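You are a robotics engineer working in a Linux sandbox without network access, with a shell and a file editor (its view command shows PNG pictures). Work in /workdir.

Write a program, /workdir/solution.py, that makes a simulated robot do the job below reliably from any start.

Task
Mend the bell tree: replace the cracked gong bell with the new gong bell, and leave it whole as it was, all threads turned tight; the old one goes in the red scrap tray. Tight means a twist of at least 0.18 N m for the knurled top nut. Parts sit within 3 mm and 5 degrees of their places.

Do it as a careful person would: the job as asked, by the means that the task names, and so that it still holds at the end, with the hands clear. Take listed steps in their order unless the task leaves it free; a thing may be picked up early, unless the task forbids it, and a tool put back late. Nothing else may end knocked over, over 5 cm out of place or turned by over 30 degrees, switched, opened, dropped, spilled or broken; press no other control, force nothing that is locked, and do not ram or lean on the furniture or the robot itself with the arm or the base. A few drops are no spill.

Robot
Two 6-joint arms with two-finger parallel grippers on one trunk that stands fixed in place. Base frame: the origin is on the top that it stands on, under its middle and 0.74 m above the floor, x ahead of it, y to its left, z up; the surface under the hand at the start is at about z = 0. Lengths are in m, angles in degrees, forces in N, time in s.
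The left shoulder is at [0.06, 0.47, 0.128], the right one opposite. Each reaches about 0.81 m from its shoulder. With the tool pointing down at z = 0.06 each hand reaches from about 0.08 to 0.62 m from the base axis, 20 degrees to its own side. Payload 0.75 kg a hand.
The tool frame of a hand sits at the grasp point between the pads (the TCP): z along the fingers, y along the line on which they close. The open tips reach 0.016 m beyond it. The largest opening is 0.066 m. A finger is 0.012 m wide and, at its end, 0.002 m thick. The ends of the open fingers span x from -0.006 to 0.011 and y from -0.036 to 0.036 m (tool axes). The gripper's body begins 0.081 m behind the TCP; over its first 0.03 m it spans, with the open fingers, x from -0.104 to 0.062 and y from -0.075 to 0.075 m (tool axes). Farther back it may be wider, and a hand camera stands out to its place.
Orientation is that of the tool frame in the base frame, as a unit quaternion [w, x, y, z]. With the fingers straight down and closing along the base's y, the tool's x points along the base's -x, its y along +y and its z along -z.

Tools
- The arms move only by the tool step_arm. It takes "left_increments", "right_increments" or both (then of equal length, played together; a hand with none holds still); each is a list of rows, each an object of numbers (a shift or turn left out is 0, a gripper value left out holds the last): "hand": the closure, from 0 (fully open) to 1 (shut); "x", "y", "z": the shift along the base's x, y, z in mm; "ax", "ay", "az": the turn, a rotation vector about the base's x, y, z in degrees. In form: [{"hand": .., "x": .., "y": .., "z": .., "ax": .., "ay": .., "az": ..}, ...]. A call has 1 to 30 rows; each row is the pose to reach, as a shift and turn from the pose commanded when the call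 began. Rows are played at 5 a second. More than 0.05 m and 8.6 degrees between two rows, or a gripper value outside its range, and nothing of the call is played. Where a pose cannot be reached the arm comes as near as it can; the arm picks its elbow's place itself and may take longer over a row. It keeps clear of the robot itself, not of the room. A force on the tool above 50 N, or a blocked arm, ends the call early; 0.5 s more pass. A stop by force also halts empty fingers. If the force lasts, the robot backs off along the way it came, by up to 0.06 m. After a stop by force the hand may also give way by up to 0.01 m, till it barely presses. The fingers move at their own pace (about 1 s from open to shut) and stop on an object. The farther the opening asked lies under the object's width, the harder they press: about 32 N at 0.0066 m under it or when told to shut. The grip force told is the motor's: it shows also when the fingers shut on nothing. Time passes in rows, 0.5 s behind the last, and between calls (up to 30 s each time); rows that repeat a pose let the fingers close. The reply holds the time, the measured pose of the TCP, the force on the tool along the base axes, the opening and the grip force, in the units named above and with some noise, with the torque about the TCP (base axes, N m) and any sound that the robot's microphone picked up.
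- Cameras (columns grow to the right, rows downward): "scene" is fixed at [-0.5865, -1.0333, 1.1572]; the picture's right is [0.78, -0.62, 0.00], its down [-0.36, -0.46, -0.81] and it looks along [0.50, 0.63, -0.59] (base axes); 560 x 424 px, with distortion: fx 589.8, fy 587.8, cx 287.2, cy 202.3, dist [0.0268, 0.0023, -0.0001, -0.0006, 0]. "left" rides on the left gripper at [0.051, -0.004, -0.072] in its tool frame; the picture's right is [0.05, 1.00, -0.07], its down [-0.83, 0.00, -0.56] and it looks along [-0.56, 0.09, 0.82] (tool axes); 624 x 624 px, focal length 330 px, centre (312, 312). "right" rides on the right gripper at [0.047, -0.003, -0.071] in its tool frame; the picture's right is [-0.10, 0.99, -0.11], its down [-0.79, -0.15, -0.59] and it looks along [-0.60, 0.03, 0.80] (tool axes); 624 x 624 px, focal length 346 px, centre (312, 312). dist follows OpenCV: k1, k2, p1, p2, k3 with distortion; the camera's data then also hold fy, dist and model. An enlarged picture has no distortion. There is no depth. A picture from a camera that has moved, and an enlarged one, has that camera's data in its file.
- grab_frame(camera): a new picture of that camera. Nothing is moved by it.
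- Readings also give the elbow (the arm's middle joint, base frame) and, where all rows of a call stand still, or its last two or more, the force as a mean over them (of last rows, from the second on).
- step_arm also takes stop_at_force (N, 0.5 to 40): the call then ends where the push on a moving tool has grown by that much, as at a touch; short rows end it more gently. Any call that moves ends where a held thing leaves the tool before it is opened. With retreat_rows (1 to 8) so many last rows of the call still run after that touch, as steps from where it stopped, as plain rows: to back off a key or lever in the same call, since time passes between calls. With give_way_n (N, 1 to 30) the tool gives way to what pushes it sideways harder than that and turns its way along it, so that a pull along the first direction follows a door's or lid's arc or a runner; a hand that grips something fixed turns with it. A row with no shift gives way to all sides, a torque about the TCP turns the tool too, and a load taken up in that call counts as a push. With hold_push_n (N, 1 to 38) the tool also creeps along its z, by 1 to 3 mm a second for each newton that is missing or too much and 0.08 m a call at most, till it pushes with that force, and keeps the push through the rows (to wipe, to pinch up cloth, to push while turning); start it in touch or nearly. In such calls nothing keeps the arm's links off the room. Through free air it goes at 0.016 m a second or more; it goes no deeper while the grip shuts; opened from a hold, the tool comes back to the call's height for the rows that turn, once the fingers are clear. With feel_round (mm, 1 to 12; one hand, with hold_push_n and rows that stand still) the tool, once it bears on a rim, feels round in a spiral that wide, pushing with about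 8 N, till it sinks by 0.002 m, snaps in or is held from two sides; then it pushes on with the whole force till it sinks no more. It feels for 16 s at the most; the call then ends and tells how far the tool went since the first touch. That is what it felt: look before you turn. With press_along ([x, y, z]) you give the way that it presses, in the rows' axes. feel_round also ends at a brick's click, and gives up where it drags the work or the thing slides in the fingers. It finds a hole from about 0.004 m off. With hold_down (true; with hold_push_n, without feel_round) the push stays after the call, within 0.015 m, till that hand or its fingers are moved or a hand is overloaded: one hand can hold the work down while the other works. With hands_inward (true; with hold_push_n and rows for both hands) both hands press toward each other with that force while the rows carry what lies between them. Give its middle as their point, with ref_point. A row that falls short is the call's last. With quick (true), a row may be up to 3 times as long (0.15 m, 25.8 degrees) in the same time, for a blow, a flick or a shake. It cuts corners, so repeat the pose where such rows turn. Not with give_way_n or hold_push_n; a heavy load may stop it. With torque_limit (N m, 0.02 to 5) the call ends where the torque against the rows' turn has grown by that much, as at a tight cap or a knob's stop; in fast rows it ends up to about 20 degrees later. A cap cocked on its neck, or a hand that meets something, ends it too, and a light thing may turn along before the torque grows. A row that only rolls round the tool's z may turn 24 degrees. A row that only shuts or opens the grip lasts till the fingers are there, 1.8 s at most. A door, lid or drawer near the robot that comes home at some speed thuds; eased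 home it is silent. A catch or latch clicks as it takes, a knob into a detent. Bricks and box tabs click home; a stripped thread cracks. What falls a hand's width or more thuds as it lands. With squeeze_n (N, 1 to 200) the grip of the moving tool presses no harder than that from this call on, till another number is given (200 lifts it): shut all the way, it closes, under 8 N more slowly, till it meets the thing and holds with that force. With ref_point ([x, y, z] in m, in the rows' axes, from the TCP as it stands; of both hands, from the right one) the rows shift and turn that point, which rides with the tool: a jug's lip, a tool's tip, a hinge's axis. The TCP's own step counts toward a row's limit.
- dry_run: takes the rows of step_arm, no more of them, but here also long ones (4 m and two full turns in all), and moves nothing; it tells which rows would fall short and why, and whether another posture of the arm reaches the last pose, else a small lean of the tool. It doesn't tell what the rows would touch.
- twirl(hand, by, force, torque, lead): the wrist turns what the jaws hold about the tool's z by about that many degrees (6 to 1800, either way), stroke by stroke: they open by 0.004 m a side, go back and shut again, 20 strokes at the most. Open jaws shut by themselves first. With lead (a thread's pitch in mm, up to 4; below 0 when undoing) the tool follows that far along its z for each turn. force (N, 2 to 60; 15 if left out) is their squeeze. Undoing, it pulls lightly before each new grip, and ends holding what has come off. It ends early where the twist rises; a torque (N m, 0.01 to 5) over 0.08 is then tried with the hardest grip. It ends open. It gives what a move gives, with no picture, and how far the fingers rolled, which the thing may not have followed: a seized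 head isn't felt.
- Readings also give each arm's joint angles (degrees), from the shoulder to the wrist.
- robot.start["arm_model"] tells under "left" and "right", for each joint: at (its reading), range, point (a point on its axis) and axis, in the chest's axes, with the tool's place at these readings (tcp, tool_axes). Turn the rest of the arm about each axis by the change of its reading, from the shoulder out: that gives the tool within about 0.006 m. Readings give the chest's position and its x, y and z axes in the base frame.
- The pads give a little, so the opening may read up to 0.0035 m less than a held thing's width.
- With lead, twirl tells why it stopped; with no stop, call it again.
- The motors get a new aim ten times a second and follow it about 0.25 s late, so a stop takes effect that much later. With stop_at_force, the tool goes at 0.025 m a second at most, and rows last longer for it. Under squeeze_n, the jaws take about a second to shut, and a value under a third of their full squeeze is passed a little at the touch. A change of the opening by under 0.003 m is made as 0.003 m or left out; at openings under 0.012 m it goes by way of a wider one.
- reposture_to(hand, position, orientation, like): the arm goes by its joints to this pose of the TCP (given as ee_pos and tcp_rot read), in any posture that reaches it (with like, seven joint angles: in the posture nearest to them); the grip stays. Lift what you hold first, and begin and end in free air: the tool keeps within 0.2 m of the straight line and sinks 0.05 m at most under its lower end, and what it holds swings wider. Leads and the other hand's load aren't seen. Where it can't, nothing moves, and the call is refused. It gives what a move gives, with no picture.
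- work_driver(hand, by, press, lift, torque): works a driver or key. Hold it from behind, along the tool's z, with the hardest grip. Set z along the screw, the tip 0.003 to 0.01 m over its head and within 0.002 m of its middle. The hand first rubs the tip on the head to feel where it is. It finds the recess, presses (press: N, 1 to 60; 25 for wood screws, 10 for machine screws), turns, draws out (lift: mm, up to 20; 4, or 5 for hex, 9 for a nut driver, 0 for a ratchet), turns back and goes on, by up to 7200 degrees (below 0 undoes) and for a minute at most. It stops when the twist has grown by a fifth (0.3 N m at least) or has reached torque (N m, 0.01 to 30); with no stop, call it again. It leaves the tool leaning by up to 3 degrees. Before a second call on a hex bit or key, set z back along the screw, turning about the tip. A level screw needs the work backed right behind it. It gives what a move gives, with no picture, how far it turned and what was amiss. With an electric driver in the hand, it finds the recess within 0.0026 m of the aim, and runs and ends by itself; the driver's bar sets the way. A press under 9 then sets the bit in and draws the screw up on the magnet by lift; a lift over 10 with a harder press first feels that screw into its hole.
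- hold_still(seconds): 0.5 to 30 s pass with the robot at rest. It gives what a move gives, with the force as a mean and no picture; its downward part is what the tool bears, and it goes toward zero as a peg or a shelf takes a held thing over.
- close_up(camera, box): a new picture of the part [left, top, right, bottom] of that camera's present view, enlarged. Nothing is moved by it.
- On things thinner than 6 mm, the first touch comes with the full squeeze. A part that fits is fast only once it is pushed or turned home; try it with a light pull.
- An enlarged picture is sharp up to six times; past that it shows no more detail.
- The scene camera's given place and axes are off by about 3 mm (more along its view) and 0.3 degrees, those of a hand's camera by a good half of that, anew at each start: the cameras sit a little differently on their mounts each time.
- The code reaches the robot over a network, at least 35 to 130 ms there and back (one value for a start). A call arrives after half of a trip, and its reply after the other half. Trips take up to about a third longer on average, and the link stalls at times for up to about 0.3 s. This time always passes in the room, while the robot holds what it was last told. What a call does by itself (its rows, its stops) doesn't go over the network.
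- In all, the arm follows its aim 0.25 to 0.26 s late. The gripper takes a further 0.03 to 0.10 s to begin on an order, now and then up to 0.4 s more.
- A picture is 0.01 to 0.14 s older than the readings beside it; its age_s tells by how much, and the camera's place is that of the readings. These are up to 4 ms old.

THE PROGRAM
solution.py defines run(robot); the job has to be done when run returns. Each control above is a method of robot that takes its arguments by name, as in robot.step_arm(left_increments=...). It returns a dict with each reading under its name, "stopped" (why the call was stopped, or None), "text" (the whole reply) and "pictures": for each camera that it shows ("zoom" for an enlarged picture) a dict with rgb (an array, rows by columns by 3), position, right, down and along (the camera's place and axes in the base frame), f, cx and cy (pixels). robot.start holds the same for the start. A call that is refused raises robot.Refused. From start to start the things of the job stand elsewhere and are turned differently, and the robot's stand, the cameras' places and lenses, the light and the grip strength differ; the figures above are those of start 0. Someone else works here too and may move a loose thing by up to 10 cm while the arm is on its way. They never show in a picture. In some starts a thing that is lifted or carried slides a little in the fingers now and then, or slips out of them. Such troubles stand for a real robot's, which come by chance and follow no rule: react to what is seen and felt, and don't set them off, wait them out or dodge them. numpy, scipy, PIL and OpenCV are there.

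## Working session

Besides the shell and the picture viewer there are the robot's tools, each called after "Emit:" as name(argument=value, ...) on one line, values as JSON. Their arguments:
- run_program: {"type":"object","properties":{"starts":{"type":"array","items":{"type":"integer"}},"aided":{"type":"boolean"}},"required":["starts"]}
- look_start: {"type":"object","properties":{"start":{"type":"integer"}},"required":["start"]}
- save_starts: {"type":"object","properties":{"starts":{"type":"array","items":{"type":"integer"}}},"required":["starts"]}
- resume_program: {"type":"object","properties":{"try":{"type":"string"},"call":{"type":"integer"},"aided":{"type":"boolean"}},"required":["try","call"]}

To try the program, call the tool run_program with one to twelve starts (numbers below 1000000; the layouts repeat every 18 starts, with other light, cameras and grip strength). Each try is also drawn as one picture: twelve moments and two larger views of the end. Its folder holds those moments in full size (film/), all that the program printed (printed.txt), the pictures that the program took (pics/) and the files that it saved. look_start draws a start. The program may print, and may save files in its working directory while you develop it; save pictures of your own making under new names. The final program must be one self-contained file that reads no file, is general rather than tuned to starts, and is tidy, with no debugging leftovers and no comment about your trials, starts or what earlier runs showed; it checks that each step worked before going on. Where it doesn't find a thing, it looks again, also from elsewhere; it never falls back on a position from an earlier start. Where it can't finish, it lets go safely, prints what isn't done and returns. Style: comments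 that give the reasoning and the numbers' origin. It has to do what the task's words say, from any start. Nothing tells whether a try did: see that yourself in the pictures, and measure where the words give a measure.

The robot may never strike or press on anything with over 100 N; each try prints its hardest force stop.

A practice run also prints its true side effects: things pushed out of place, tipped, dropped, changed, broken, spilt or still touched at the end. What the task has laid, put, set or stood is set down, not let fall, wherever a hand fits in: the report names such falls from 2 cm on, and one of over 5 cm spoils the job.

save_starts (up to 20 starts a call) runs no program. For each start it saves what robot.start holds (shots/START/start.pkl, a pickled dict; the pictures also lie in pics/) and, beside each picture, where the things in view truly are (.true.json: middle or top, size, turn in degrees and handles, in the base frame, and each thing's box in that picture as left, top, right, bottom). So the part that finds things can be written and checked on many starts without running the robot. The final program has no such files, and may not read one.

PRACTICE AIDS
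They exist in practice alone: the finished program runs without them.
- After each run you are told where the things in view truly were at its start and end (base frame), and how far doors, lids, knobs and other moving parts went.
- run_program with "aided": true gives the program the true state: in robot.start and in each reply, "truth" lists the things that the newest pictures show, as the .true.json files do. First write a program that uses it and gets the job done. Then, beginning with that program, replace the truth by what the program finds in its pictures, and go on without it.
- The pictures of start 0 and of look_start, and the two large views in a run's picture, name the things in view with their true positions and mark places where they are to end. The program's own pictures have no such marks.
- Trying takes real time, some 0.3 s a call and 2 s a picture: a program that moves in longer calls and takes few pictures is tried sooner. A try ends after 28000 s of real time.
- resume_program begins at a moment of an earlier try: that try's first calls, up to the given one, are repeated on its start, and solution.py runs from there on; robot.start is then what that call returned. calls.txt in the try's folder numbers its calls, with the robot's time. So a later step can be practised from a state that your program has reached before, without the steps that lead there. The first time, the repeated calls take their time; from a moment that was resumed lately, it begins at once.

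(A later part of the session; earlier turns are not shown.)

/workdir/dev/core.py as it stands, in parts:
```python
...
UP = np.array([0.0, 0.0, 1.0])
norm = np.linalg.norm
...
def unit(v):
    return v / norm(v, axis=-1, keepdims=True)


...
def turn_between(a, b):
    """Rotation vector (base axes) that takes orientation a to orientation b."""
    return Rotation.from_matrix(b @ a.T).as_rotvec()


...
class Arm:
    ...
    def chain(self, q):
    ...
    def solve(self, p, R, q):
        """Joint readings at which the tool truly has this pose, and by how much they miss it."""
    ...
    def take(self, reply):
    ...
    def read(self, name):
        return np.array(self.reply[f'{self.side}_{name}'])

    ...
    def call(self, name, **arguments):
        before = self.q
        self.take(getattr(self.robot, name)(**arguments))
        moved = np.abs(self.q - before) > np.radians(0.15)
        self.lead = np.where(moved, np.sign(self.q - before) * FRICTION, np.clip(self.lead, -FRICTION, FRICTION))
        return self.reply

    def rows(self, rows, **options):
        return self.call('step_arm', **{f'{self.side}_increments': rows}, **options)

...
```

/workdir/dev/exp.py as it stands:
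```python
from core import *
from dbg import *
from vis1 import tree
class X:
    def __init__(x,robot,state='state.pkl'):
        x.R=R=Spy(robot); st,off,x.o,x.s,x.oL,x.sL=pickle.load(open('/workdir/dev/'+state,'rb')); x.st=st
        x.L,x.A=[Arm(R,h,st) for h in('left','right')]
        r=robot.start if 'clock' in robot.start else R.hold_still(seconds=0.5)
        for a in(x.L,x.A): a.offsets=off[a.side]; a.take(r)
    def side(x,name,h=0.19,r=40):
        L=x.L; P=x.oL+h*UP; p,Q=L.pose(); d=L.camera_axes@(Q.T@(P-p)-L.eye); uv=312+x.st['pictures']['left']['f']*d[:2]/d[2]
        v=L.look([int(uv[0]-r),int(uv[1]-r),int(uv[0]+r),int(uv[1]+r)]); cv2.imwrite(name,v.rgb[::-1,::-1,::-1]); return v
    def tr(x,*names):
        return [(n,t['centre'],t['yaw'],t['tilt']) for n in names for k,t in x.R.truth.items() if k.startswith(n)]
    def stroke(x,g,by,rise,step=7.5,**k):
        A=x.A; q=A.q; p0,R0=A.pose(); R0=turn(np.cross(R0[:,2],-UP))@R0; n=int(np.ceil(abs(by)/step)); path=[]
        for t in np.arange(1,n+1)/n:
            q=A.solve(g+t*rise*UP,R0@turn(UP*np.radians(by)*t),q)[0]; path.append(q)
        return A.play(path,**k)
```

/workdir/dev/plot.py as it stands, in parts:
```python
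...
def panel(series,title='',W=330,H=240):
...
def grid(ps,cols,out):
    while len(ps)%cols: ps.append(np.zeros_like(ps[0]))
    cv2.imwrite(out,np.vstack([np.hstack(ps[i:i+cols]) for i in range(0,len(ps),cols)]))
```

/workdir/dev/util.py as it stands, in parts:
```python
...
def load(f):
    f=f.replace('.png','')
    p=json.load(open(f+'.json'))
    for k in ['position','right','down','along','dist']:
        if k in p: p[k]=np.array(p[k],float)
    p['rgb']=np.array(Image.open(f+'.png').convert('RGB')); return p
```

Emit:
resume_program(try="010_start6", call=39, aided=true)

```text
start 6: the program crashed; ended at 81 s after 19 calls; force stops 0; side effects: tree nut is still touched; tree nut was turned back after it was tightened; picture: runs/011_start6/film.png
truly, at the start (base frame, m): bell tree foot middle [0.256, -0.055, 0.092], turned -81.0 degrees; largest gong bell middle [0.256, -0.055, 0.052], turned -81.0 degrees; large gong bell middle [0.256, -0.055, 0.079], turned -81.0 degrees; new gong bell middle [0.306, -0.264, 0.02], turned -81.0 degrees; small gong bell middle [0.256, -0.055, 0.133], turned -81.0 degrees; smallest gong bell middle [0.256, -0.055, 0.16], turned -81.0 degrees; knurled top nut middle [0.256, -0.055, 0.196], turned -81.0 degrees; cracked gong bell middle [0.256, -0.055, 0.106], turned -81.0 degrees; red scrap tray top [0.257, 0.164, 0.003], turned -94.0 degrees; red scrap tray middle [0.257, 0.164, 0.005], turned -94.0 degrees; spares tray middle [0.287, -0.298, 0.005], turned -79.0 degrees; leaflet middle [0.547, -0.165, 0.13], turned -96.0 degrees
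truly, at the end (base frame, m): bell tree foot middle [0.256, -0.055, 0.093], turned -57.0 degrees; largest gong bell middle [0.255, -0.056, 0.052], turned -57.0 degrees; large gong bell middle [0.256, -0.056, 0.079], turned -57.0 degrees; new gong bell middle [0.306, -0.264, 0.02], turned -81.0 degrees; small gong bell middle [0.256, -0.055, 0.133], turned -57.0 degrees; smallest gong bell middle [0.256, -0.055, 0.16], turned -57.0 degrees; knurled top nut middle [0.256, -0.055, 0.197], turned 93.0 degrees; cracked gong bell middle [0.256, -0.055, 0.106], turned -57.0 degrees; red scrap tray top [0.257, 0.164, 0.003], turned -94.0 degrees; red scrap tray middle [0.257, 0.164, 0.005], turned -94.0 degrees; spares tray middle [0.287, -0.298, 0.005], turned -79.0 degrees; leaflet middle [0.547, -0.165, 0.13], turned -96.0 degrees
Traceback (most recent call last):
  File "solution.py", line 12, in run
    x.stroke(g,-150-np.degrees(A.q[5]),0.0012)
    ~~~~~~~~^^^^^^^^^^^^^^^^^^^^^^^^^^^^^^^^^^
  File "/workdir/dev/exp.py", line 19, in stroke
    return A.play(path,**k)
           ~~~~~~^^^^^^^^^^
  File "/workdir/dev/core.py", line 290, in play
    self.rows(rows, **options)
    ~~~~~~~~~^^^^^^^^^^^^^^^^^
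  File "/workdir/dev/core.py", line 276, in rows
    return self.call('step_arm', **{f'{self.side}_increments': rows}, **options)
           ~~~~~~~~~^^^^^^^^^^^^^^^^^^^^^^^^^^^^^^^^^^^^^^^^^^^^^^^^^^^^^^^^^^^^
  File "/workdir/dev/core.py", line 270, in call
    self.take(getattr(self.robot, name)(**arguments))
              ~~~~~~~~~~~~~~~~~~~~~~~~~^^^^^^^^^^^^^
  File "/workdir/dev/dbg.py", line 11, in call
    o=getattr(s.r,name)(**k); s.n+=1; s.note(o)
Refused: row 1 steps farther than a row can; nothing moved
```

```bash
cd /workdir/runs/011_start6; cat log.txt | cut -c1-320
```

```text
#1 step_ r (2, [0, 0, 0])  t 55.2 p [257.5 -60.5 190.4] F [4.67, 9.94, 3.24] T [-0.25, 0.03, -0.01] w 35.9 0.1 r -1.4 
#2 step_ r (21, [2.8, -1.9, 5.2])  t 60.1 p [257.9 -64.9 200.3] F [-2.4, -5.5, -2.4] T [0.14, -0.1, 0.02] w 35.9 0.0 r 150.1 
#3 step_ r (1, [1.4, 0.6, -1.6])  t 60.9 p [260.9 -61.8 191.9] F [5.5, 12.4, 3.3] T [-0.22, 0.04, -0.03] w 35.9 0.0 r 149.9 
#4 step_ r (1, [-2.2, 0.4, -0.1])  t 61.8 p [260.4 -62.2 191.2] F [5.1, 11.3, 3.8] T [-0.18, 0.18, 0.04] w 35.9 0.0 r 149.8 
#5 step_ r (1, [-0.7, 2.9, -5.3])  t 62.6 p [258.4 -61.7 191.7] F [-1.5, -5.0, -3.1] T [0.25, -0.05, 0.02] w 35.9 0.0 r 149.3 
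#6 step_ r (1, [3.0, 1.7, -6.9])  t 63.6 p [258.2 -61.  187.2] F [-4.0, -8.6, -3.8] T [0.13, -0.14, 0.01] w 35.9 0.1 r 149.5 
#7 step_ r (1, [1.1, -3.2, 11.5])  t 64.4 p [260.5 -60.9 188.1] F [2.7, 5.9, 0.0] T [-0.07, -0.03, -0.02] w 35.9 0.1 r 150.1 
#8 step_ r (1, [-2.6, -2.6, 10.6])  t 65.3 p [259.8 -62.1 200.8] F [3.9, 10.6, 3.1] T [-0.16, -0.02, -0.01] w 35.9 0.0 r 149.8 
#9 step_ r (1, [-0.7, 1.3, -18.5])  t 66.1 p [258.8 -63.2 195.9] F [0.0, 1.0, 3.5] T [-0.09, 0.11, 0.0] w 35.9 0.0 r 149.4 
#10 step_ r (1, [2.0, 1.9, -1.6])  t 67.0 p [258.4 -62.2 190.9] F [-3.9, -7.0, -1.4] T [-0.14, -0.08, 0.02] w 35.9 0.2 r 149.5 
(8, array([-0., -0., -0.]))
#11 step_ r (2, [0, 0, 0])  t 68.2 p [259.5 -62.3 189.7] F [-3.45, -6.96, -0.81] T [0.1, 0.0, -0.01] w 23.7 32.7 r 149.7 
#12 step_ r (3, [0.9, 0.7, 9.2])  t 69.5 p [259.6 -62.3 190. ] F [-6.6, -12.0, -11.9] T [0.21, -0.07, 0.05] w 23.3 33.1 r 146.8 
#13 step_ r (3, [-0.2, -2.0, 8.7])  t 70.7 p [259.7 -61.5 190.2] F [3.1, 8.9, -1.8] T [-0.33, -0.04, -0.11] w 22.9 33.5 r 144.1 
#14 step_ r (3, [-2.3, -2.5, 8.5])  t 72.0 p [259.4 -61.9 190.2] F [7.5, 16.0, -8.6] T [-0.04, 0.04, -0.07] w 22.9 33.0 r 141.4 
#15 step_ r (3, [1.2, 2.3, -5.4])  t 73.3 p [257.  -63.8 191.3] F [-5.5, -9.0, -20.0] T [0.14, -0.13, -0.04] w 22.9 33.1 r 137.8 
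#16 step_ r (3, [4.8, 3.2, -9.1])  t 74.5 p [259.3 -62.4 191.9] F [-9.1, -15.9, -12.8] T [0.12, 0.04, -0.06] w 22.9 33.3 r 134.9 
#17 step_ r (3, [-1.3, -0.4, 1.6])  t 75.8 p [261.8 -62.8 191.9] F [0.7, 1.9, 1.2] T [-0.39, 0.29, -0.06] w 22.9 32.6 r 131.8 
#18 step_ r (22, [-4.1, 0.9, 2.7])  t 80.8 p [259.6 -60.3 194.4] F [-8.4, -13.9, -19.7] T [0.23, -0.34, -0.01] w 23.3 33.0 r -31.0 
```

```bash
cd /workdir/dev; cat > e9.py <<'E'
import sys; sys.path.insert(0,'/workdir/dev')
from exp import *
def run(robot):
    x=X(robot); A,R,o,s=x.A,x.R,x.o,x.s; rng=np.random.default_rng(0)
    A.rows([dict(z=15*i,hand=0) for i in (1,2,3,4)]); A.rows([dict(x=25*i,y=-15*i) for i in (1,2,3,4)]); A.rows([dict(z=-15*i) for i in (1,2,3,3,3)])
    c=np.zeros(3); rec=[]
    def note(tag,d): rec.append((tag,c.copy(),A.q.copy(),np.r_[A.reply.get('right_mean force',A.read('ft_force')),A.read('wrist_torque')],A.reply['clock']))
    for size,n in [(0.003,1),(0.03,1),(0.1,1),(0.3,1),(1,1),(3,1),(8,1),(0.12,4),(1,4),(8,4),(8,12)]:
        for i in range(24):
            d=unit(unit(rng.normal(size=3))-c/max(size,1)*0.5)*size; c+=d
            A.rows([dict(zip('xyz',(d*j/n).tolist())) for j in range(1,n+1)]); note((size,n,0),d)
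            A.call('hold_still',seconds=0.6); note((size,n,1),d)
            A.call('hold_still',seconds=1.5); note((size,n,2),d)
    pickle.dump(rec,open('rec.pkl','wb'))
E
cp e9.py ../solution.py
```

```text
(no output)
```

Emit:
resume_program(try="010_start6", call=39, aided=true)

```text
start 6: the program ran to its end; ended at 1269 s after 795 calls; force stops 0; side effects: none; picture: runs/012_start6/film.png
truly, at the start (base frame, m): bell tree foot middle [0.256, -0.055, 0.092], turned -81.0 degrees; largest gong bell middle [0.256, -0.055, 0.052], turned -81.0 degrees; large gong bell middle [0.256, -0.055, 0.079], turned -81.0 degrees; new gong bell middle [0.306, -0.264, 0.02], turned -81.0 degrees; small gong bell middle [0.256, -0.055, 0.133], turned -81.0 degrees; smallest gong bell middle [0.256, -0.055, 0.16], turned -81.0 degrees; knurled top nut middle [0.256, -0.055, 0.196], turned -81.0 degrees; cracked gong bell middle [0.256, -0.055, 0.106], turned -81.0 degrees; red scrap tray top [0.257, 0.164, 0.003], turned -94.0 degrees; red scrap tray middle [0.257, 0.164, 0.005], turned -94.0 degrees; spares tray middle [0.287, -0.298, 0.005], turned -79.0 degrees; leaflet middle [0.547, -0.165, 0.13], turned -96.0 degrees
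truly, at the end (base frame, m): bell tree foot middle [0.256, -0.055, 0.092], turned -81.0 degrees; largest gong bell middle [0.256, -0.055, 0.052], turned -81.0 degrees; large gong bell middle [0.256, -0.055, 0.079], turned -81.0 degrees; new gong bell middle [0.306, -0.264, 0.02], turned -81.0 degrees; small gong bell middle [0.256, -0.055, 0.133], turned -81.0 degrees; smallest gong bell middle [0.256, -0.055, 0.16], turned -81.0 degrees; knurled top nut middle [0.256, -0.055, 0.196], turned -81.0 degrees; cracked gong bell middle [0.256, -0.055, 0.106], turned -81.0 degrees; red scrap tray middle [0.257, 0.164, 0.005], turned -94.0 degrees; leaflet middle [0.547, -0.165, 0.13], turned -96.0 degrees; spares tray middle [0.287, -0.298, 0.005], turned -79.0 degrees
```

```bash
cd /workdir/dev; cat plot.py; cat > a9.py <<'E'
from core import *; import pickle; from plot import *
np.set_printoptions(precision=2,suppress=True,linewidth=200)
st=pickle.load(open('state.pkl','rb'))[0]; A=Arm(None,'right',st); rec=pickle.load(open('../runs/012_start6/rec.pkl','rb'))
Q=np.array([r[2] for r in rec]); C=np.array([r[1] for r in rec])/1000; F=np.array([r[3] for r in rec])
P=np.array([A.chain(q)[0] for q in Q]); p0=(P-C).mean(0); R0=A.chain(Q.mean(0))[1]
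QC=np.array([A.solve(p0+c,R0,q)[0] for c,q in zip(C,Q)])
def J(q):
    p,R,pts,ax=A.chain(q); return np.r_[np.cross(ax,p-pts).T,ax.T]
T=np.array([J(q).T@f for q,f in zip(Q,F)])
print(np.degrees(Q.mean(0)),p0)
u=unit((p0-A.shoulder)*[1,1,0]); B=np.array([u,np.cross(UP,u),UP]); print(B@J(Q.mean(0))[:3]*17.45)
for k in range(0,len(rec),72):
    q=np.degrees(Q[k:k+72]).reshape(24,3,6); t=T[k:k+72].reshape(24,3,6); e=((P-C-p0)[k:k+72]@B.T*1000).reshape(24,3,3)
    print(rec[k][0][:2],'err sd',e[:,2].std(0),'creep1',(e[:,1]-e[:,0]).std(0),'creep2',(e[:,2]-e[:,1]).std(0),'dq',np.diff(q[:,2],axis=0).std(0),'tau',t[:,2].std(0))
pickle.dump((Q,QC,T,P,C),open('a9.pkl','wb'))
E
python3 a9.py
```

```text
import numpy as np, cv2
COL=[(255,0,0),(0,140,0),(0,0,255),(200,0,200),(0,160,160),(120,120,0)]
def panel(series,title='',W=330,H=240):
    im=np.full((H,W,3),255,np.uint8)
    X=np.concatenate([s[0] for s in series]);Y=np.concatenate([s[1] for s in series])
    x0,x1,y0,y1=X.min(),X.max()+1e-9,Y.min(),Y.max()+1e-9
    f=lambda x,y:np.c_[10+(np.array(x)-x0)/(x1-x0)*(W-20),H-18-(np.array(y)-y0)/(y1-y0)*(H-36)].astype(np.int32)
    if y0<0<y1: cv2.polylines(im,[f([x0,x1],[0,0])],False,(200,200,200))
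    for i,(x,y) in enumerate(series):
        P=f(x,y); cv2.polylines(im,[P],False,COL[i%6],1,cv2.LINE_AA)
        for p in P: cv2.circle(im,tuple(map(int,p)),1,COL[i%6],-1)
    cv2.putText(im,f'{title} y {y0:.2f}..{y1:.2f}',(3,12),0,0.4,(0,0,0)); cv2.putText(im,f'x {x0:.2f}..{x1:.2f}',(3,H-4),0,0.4,(0,0,0)); cv2.rectangle(im,(0,0),(W-1,H-1),(0,0,0))
    return im
def grid(ps,cols,out):
    while len(ps)%cols: ps.append(np.zeros_like(ps[0]))
    cv2.imwrite(out,np.vstack([np.hstack(ps[i:i+cols]) for i in range(0,len(ps),cols)]))
[ 49.5   22.1   63.75   0.42  96.89 -15.76] [ 0.36 -0.12  0.2 ]
[[-0.01  1.36 -3.1   0.   -3.48 -0.  ]
 [ 7.99 -0.    0.    3.46  0.   -0.  ]
 [ 0.   -7.99 -5.06  0.03  0.17  0.  ]]
(0.003, 1) err sd [0.02 0.03 0.03] creep1 [0. 0. 0.] creep2 [0. 0. 0.] dq [0. 0. 0. 0. 0. 0.] tau [0.05 0.04 0.05 0.03 0.04 0.02]
(0.03, 1) err sd [0.03 0.05 0.04] creep1 [0. 0. 0.] creep2 [0.01 0.01 0.02] dq [0.01 0.   0.01 0.01 0.01 0.  ] tau [0.04 0.06 0.06 0.03 0.04 0.02]
(0.1, 1) err sd [0.23 0.15 0.53] creep1 [0.01 0.   0.02] creep2 [0.   0.   0.01] dq [0.   0.01 0.04 0.   0.06 0.01] tau [0.07 0.42 0.89 0.03 0.46 0.02]
(0.3, 1) err sd [0.15 0.21 0.31] creep1 [0.   0.   0.02] creep2 [0.01 0.01 0.02] dq [0.   0.01 0.03 0.01 0.02 0.  ] tau [0.06 0.42 0.97 0.04 0.57 0.02]
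(1, 1) err sd [0.61 0.93 0.53] creep1 [0.06 0.02 0.03] creep2 [0.02 0.02 0.03] dq [0.03 0.02 0.06 0.01 0.02 0.02] tau [0.07 0.42 1.08 0.04 0.65 0.02]
(3, 1) err sd [1.14 1.02 2.41] creep1 [0.13 0.25 0.14] creep2 [0.01 0.01 0.02] dq [0.13 0.08 0.41 0.03 0.27 0.13] tau [0.1  0.9  2.23 0.05 1.36 0.03]
(8, 1) err sd [1.71 1.17 4.  ] creep1 [0.11 0.08 0.28] creep2 [0.01 0.01 0.  ] dq [0.46 0.43 1.32 0.03 0.87 0.41] tau [0.08 0.93 2.63 0.04 1.8  0.02]
(0.12, 4) err sd [0.48 0.22 0.46] creep1 [0.02 0.08 0.08] creep2 [0.01 0.01 0.01] dq [0.02 0.01 0.03 0.01 0.03 0.02] tau [0.06 0.48 1.36 0.04 0.86 0.02]
(1, 4) err sd [1.03 0.54 1.15] creep1 [0.01 0.02 0.02] creep2 [0.01 0.01 0.  ] dq [0.02 0.07 0.13 0.03 0.11 0.02] tau [0.05 0.64 1.49 0.04 0.88 0.02]
(8, 4) err sd [1.76 1.37 3.28] creep1 [0.15 0.16 0.32] creep2 [0.01 0.01 0.  ] dq [0.44 0.58 1.58 0.03 0.91 0.44] tau [0.11 0.88 2.59 0.05 1.74 0.02]
(8, 12) err sd [1.67 1.25 3.46] creep1 [0.12 0.06 0.05] creep2 [0. 0. 0.] dq [0.43 0.7  1.77 0.03 1.03 0.43] tau [0.1  0.83 2.72 0.05 1.82 0.02]
```

```bash
cd /workdir/dev; cat >> a9.py <<'E'
T=np.array([J(q).T@np.r_[f[:3],f[3:]+np.cross(A.chain(q)[2][4]-A.chain(q)[0],f[:3])] for q,f in zip(Q,F)])
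ps=[]; sl=slice(2,None,3); n=np.arange(len(Q))[sl]/3
for j in (0,1,2,4):
    ps.append(panel([(n,np.degrees(QC[sl,j])),(n,np.degrees(Q[sl,j]))],f'j{j} cmd blue, q green',1800,190)); ps.append(panel([(n,T[sl,j])],'tau',1800,110))
grid(ps,1,'/tmp/p.png')
E
python3 a9.py >/dev/null
```

```text
(no output)
```

View /tmp/p.png

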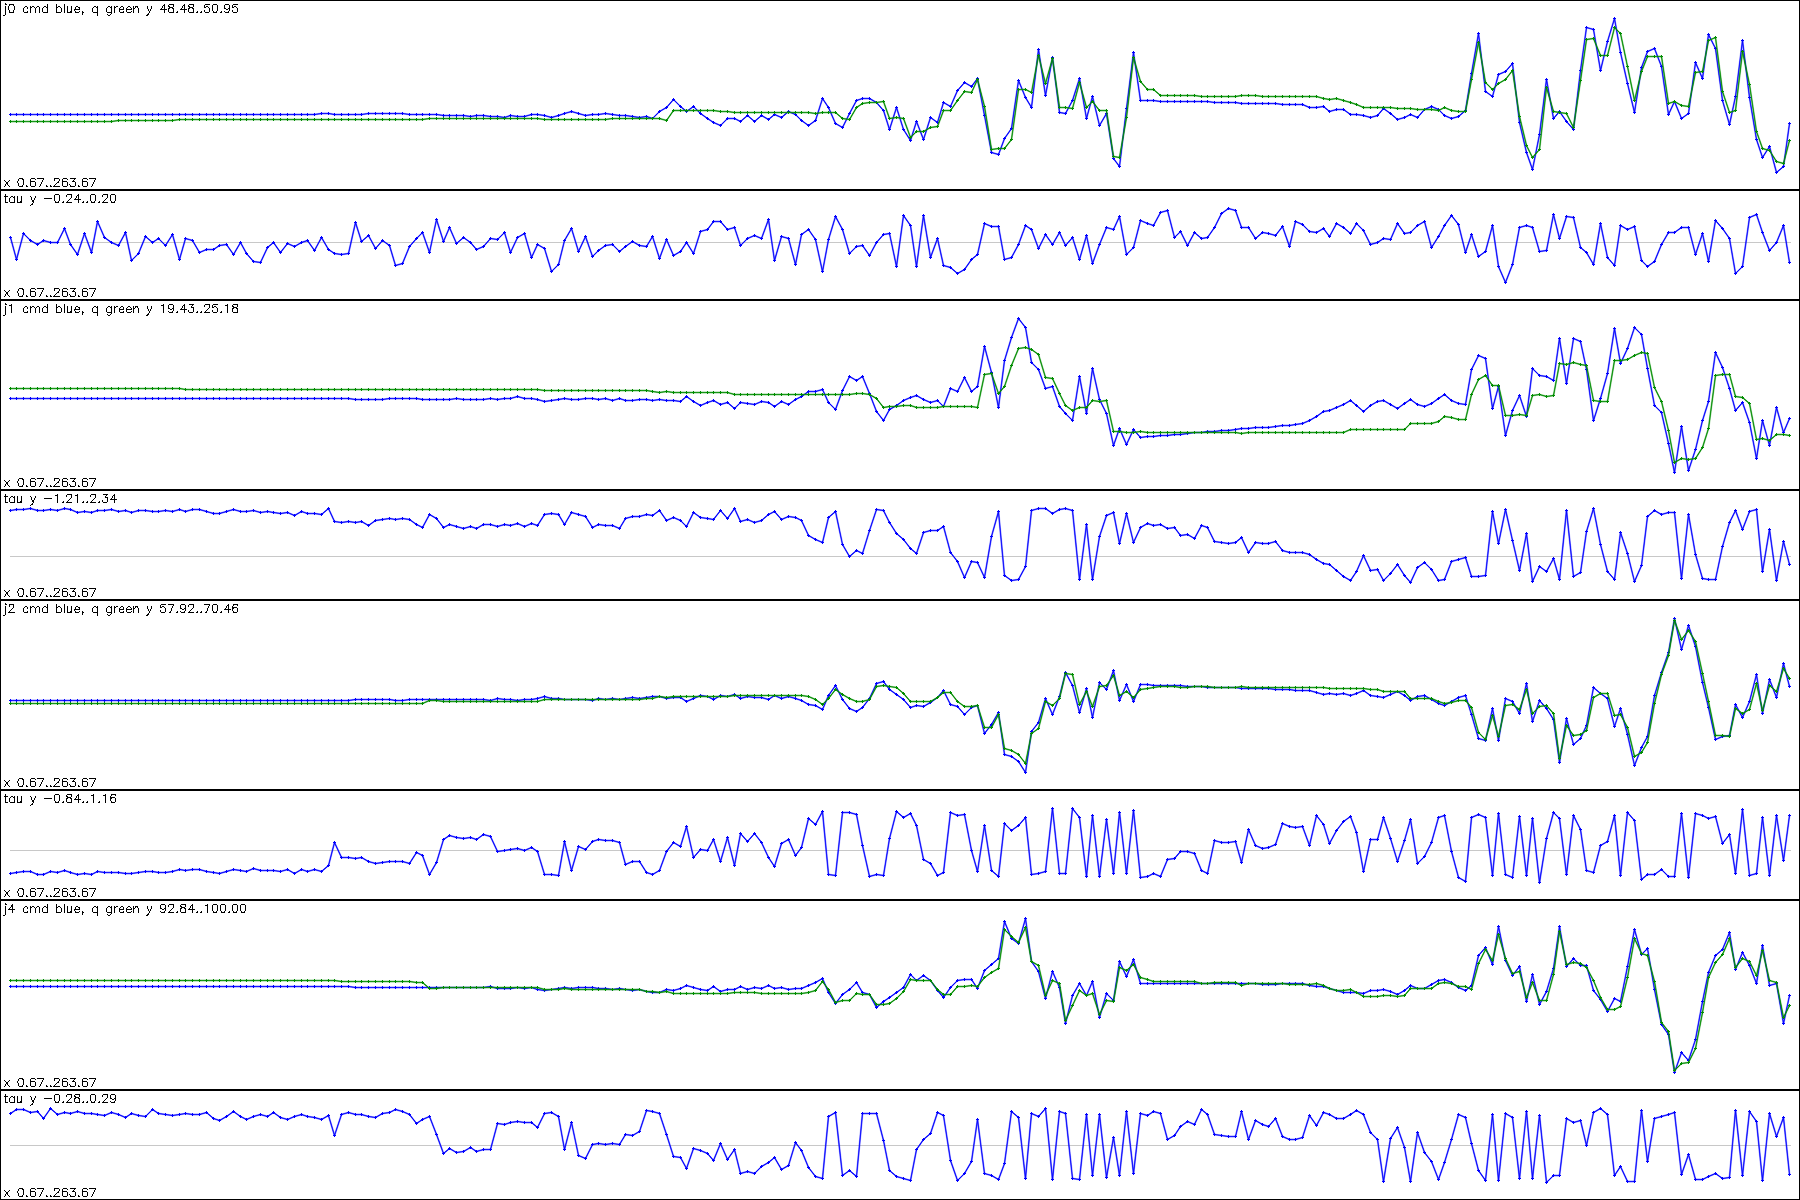

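```bash
cd /workdir/dev; cat >> a9.py <<'E'
ps=[]; aim=Q.copy()
for j in range(6):
    lag=np.degrees(QC-Q)[sl,j]; t=(T[1::3,j]+T[2::3,j])/2; k=np.polyfit(t[100:],lag[100:],1); print(j,k,'res',(lag-np.polyval(k,t))[100:].std(),'lag sd',lag[100:].std())
    aim[sl,j]+=np.radians(np.polyval(k,t))
    im=panel([([a],[b]) for a,b in zip(t[100:],lag[100:])],f'j{j} lag vs tau',450,330); ps.append(im)
E=np.array([np.r_[B@(A.chain(q)[0]-p0-c)*1000,B@np.degrees(turn_between(R0,A.chain(q)[1]))] for q,c in zip(aim[sl],C[sl])]); print(E[100:].std(0)); print(np.corrcoef(E[100:].T))
for j in (0,1,2,4):
    dq=np.degrees(np.diff(Q[sl,j]))[100:]; lag=np.degrees(QC-Q)[sl,j][101:]
    ps.append(panel([([a],[b]) for a,b in zip(dq,lag)],f'j{j} lag vs dq',450,330))
for j in (1,2):
    dq=np.degrees(np.diff(Q[sl,j]))[100:]
    ps.append(panel([([a],[b]) for a,b in zip(dq,T[sl,j][101:])],f'j{j} tau vs dq',450,330))
grid(ps,4,'/tmp/p.png')
E
python3 a9.py | tail -13
```

```text
0 [-1.21 -0.02] res 0.08005967546897028 lag sd 0.13043616566872082
1 [-0.46  0.51] res 0.12130436000987192 lag sd 0.5539913165633783
2 [-0.52 -0.04] res 0.19215357668014987 lag sd 0.38736949611154176
3 [-0.54  0.04] res 0.029715612658939027 lag sd 0.031061332514005505
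4 [-0.91  0.12] res 0.10938915106760722 lag sd 0.21579285463836978
5 [-3.75  0.02] res 0.10712329205143434 lag sd 0.12730966023339854
[0.52 0.64 0.54 0.03 0.06 0.11]
[[ 1.    0.01 -0.18 -0.15 -0.14  0.17]
 [ 0.01  1.   -0.2   0.03  0.13  0.32]
 [-0.18 -0.2   1.    0.09 -0.39 -0.06]
 [-0.15  0.03  0.09  1.    0.04 -0.12]
 [-0.14  0.13 -0.39  0.04  1.   -0.05]
 [ 0.17  0.32 -0.06 -0.12 -0.05  1.  ]]
```

View /tmp/p.png

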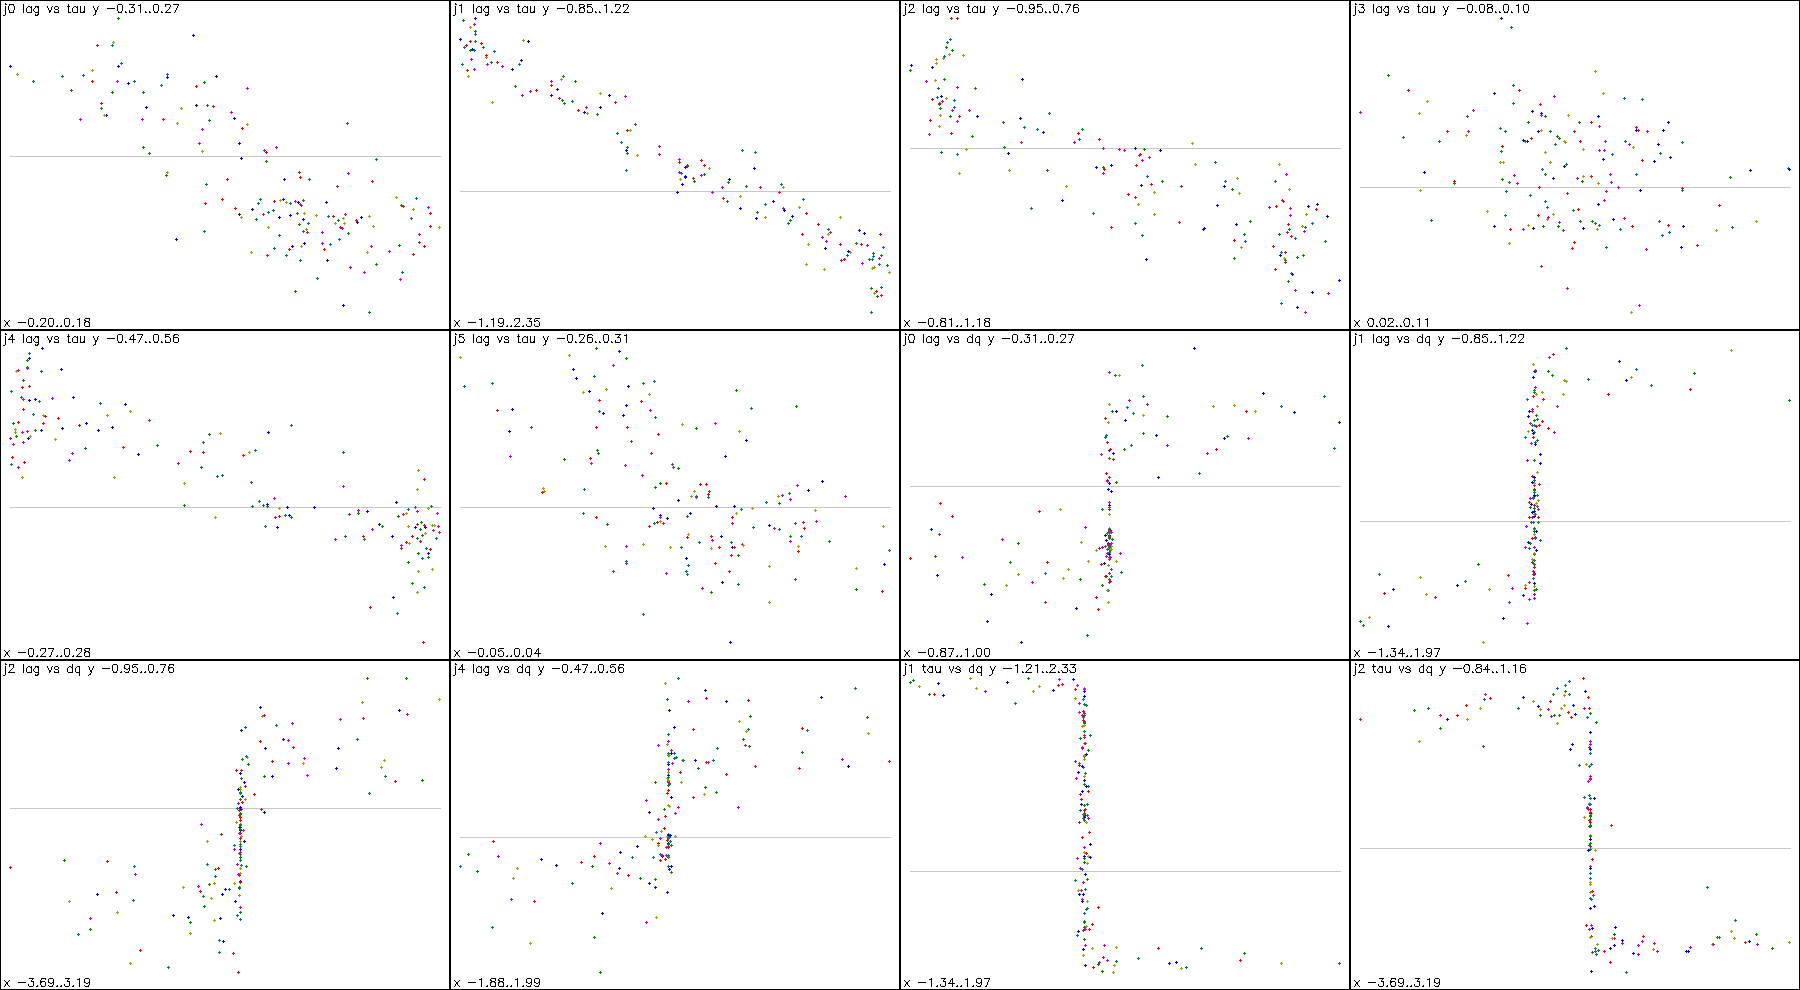

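```bash
cd /workdir/dev; cat >> a9.py <<'E'
PA=np.array([(A.chain(q)[0]-p0)*1000 for q in aim[sl]]); CC=C[sl]*1000
ps=[]
for j in range(3):
    ps.append(panel([(n[40:130],(CC@B.T)[40:130,j]),(n[40:130],(PA@B.T)[40:130,j])],'cmd blue aim green '+'rlz'[j],900,250))
    ps.append(panel([(n[167:216],(CC@B.T)[167:216,j]),(n[167:216],(PA@B.T)[167:216,j])],'cmd blue aim green '+'rlz'[j],900,250))
ps.append(panel([([a],[b]) for a,b in zip(CC[60:,2],(PA-CC)[60:,2])],'z resid vs z',900,250))
ps.append(panel([([a],[b]) for a,b in zip(np.diff(CC[59:,2]),(PA-CC)[60:,2])],'z resid vs dz',900,250))
grid(ps,2,'/tmp/p.png')
E
python3 a9.py | tail -1
```

```text
 [ 0.17  0.32 -0.06 -0.12 -0.05  1.  ]]
```

View /tmp/p.png

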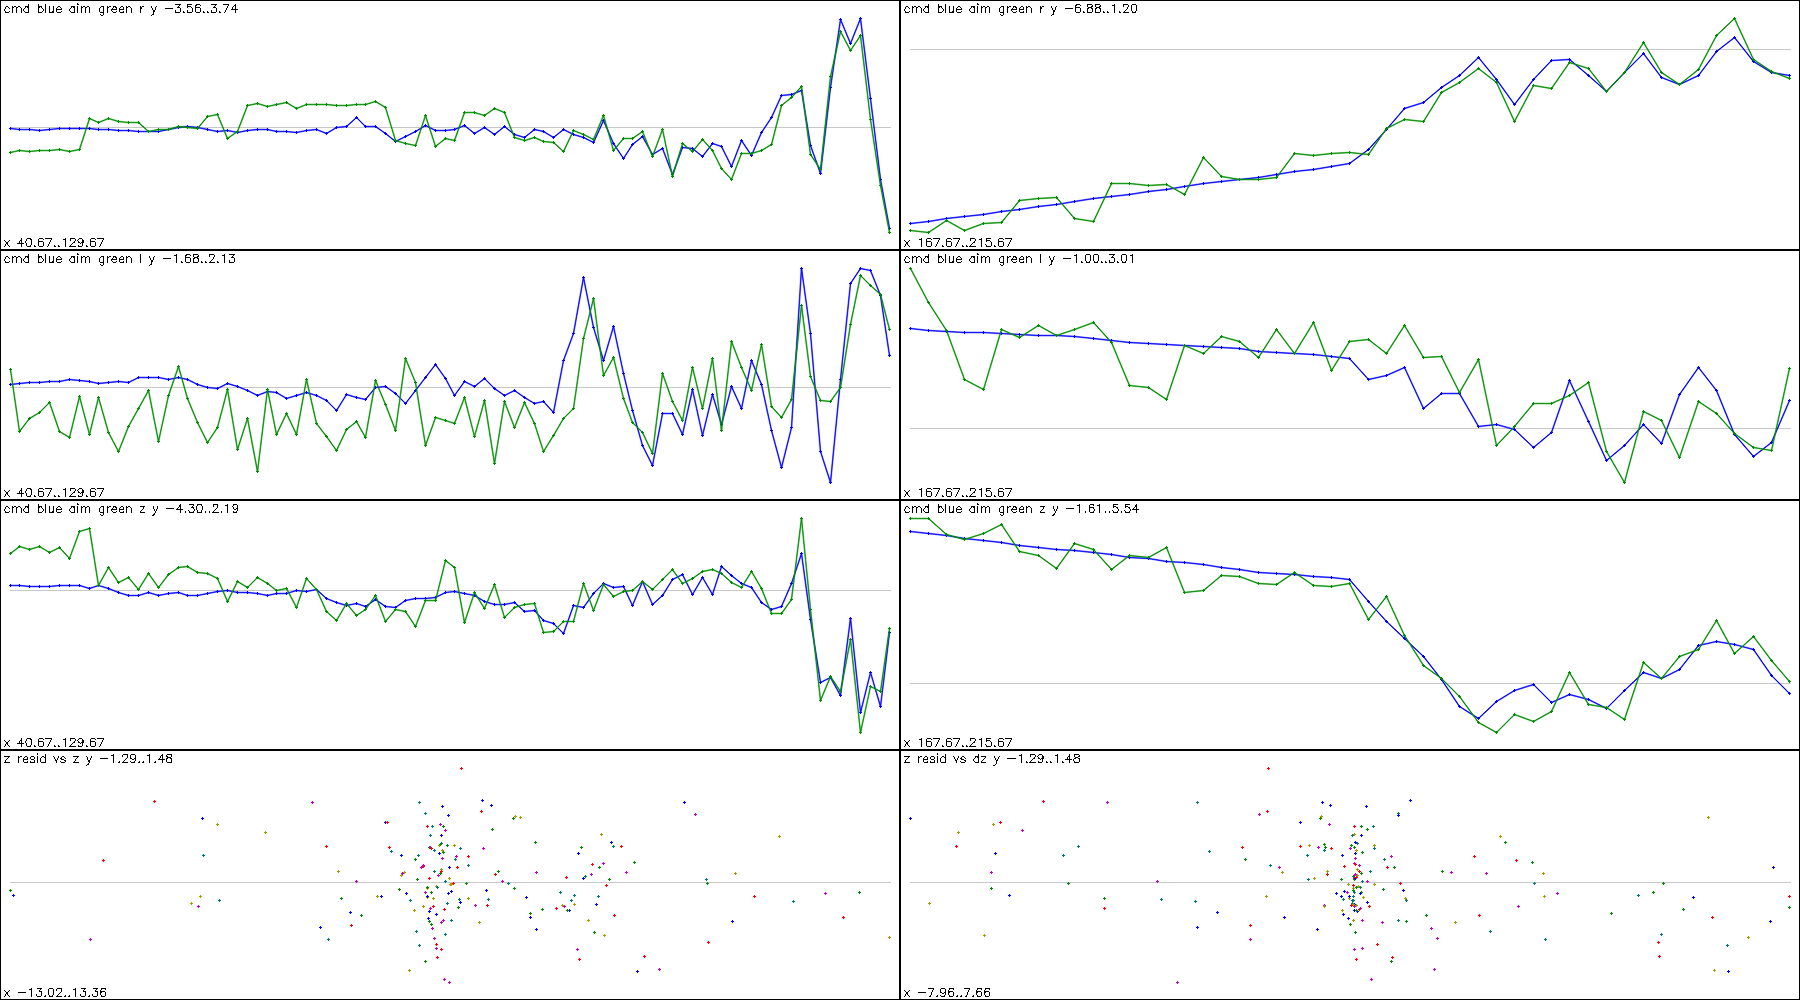

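```bash
cd /workdir/dev; cat > a10.py <<'E'
from core import *; import pickle; from plot import *
np.set_printoptions(precision=2,suppress=True,linewidth=200)
D=[]
for s in (0,2,3,11):
    st,rec=pickle.load(open(f'../runs/007_start{s}/rec.pkl','rb'))
    for h in('left','right'):
        A=Arm(None,h,st); T=[];G=[]
        for hh,r,p in rec:
            if h not in hh: continue
            A.take(r); p,R,P,ax=A.chain(A.q); F=np.array(r.get(h+'_mean force',r[h+'_ft_force']))
            T.append(np.cross(ax,P[4]-P)@F+ax@r[h+'_wrist_torque'])
            com=[(P[1]+P[2])/2,(P[2]+P[4])/2,P[4]+0.1*R[:,2]-0.015*R[:,0]]; m=[0.8,0.9,0.7]
            G.append([sum(mm*np.cross(cc-P[j],[0,0,-9.8])@ax[j] for mm,cc,last in zip(m,com,(1,2,5)) if j<=last) for j in range(6)])
            G[-1][0]=G[-1][5]=len(D)+np.random.rand()*.5; G[-1][1]=norm((P[4]-P[1])[:2])
        D.append((np.array(T),np.array(G)))
import plot
ps=[]
for j in range(6):
    ser=[]
    for i in range(25):
        for T,G in D[:6]: ser.append(([G[min(i,len(G)-1),j]],[T[min(i,len(G)-1),j]]))
    ps.append(panel(ser,f'tau{j} vs g',600,420))
grid(ps,3,'/tmp/p.png')
E
python3 a10.py
```

```text
(no output)
```

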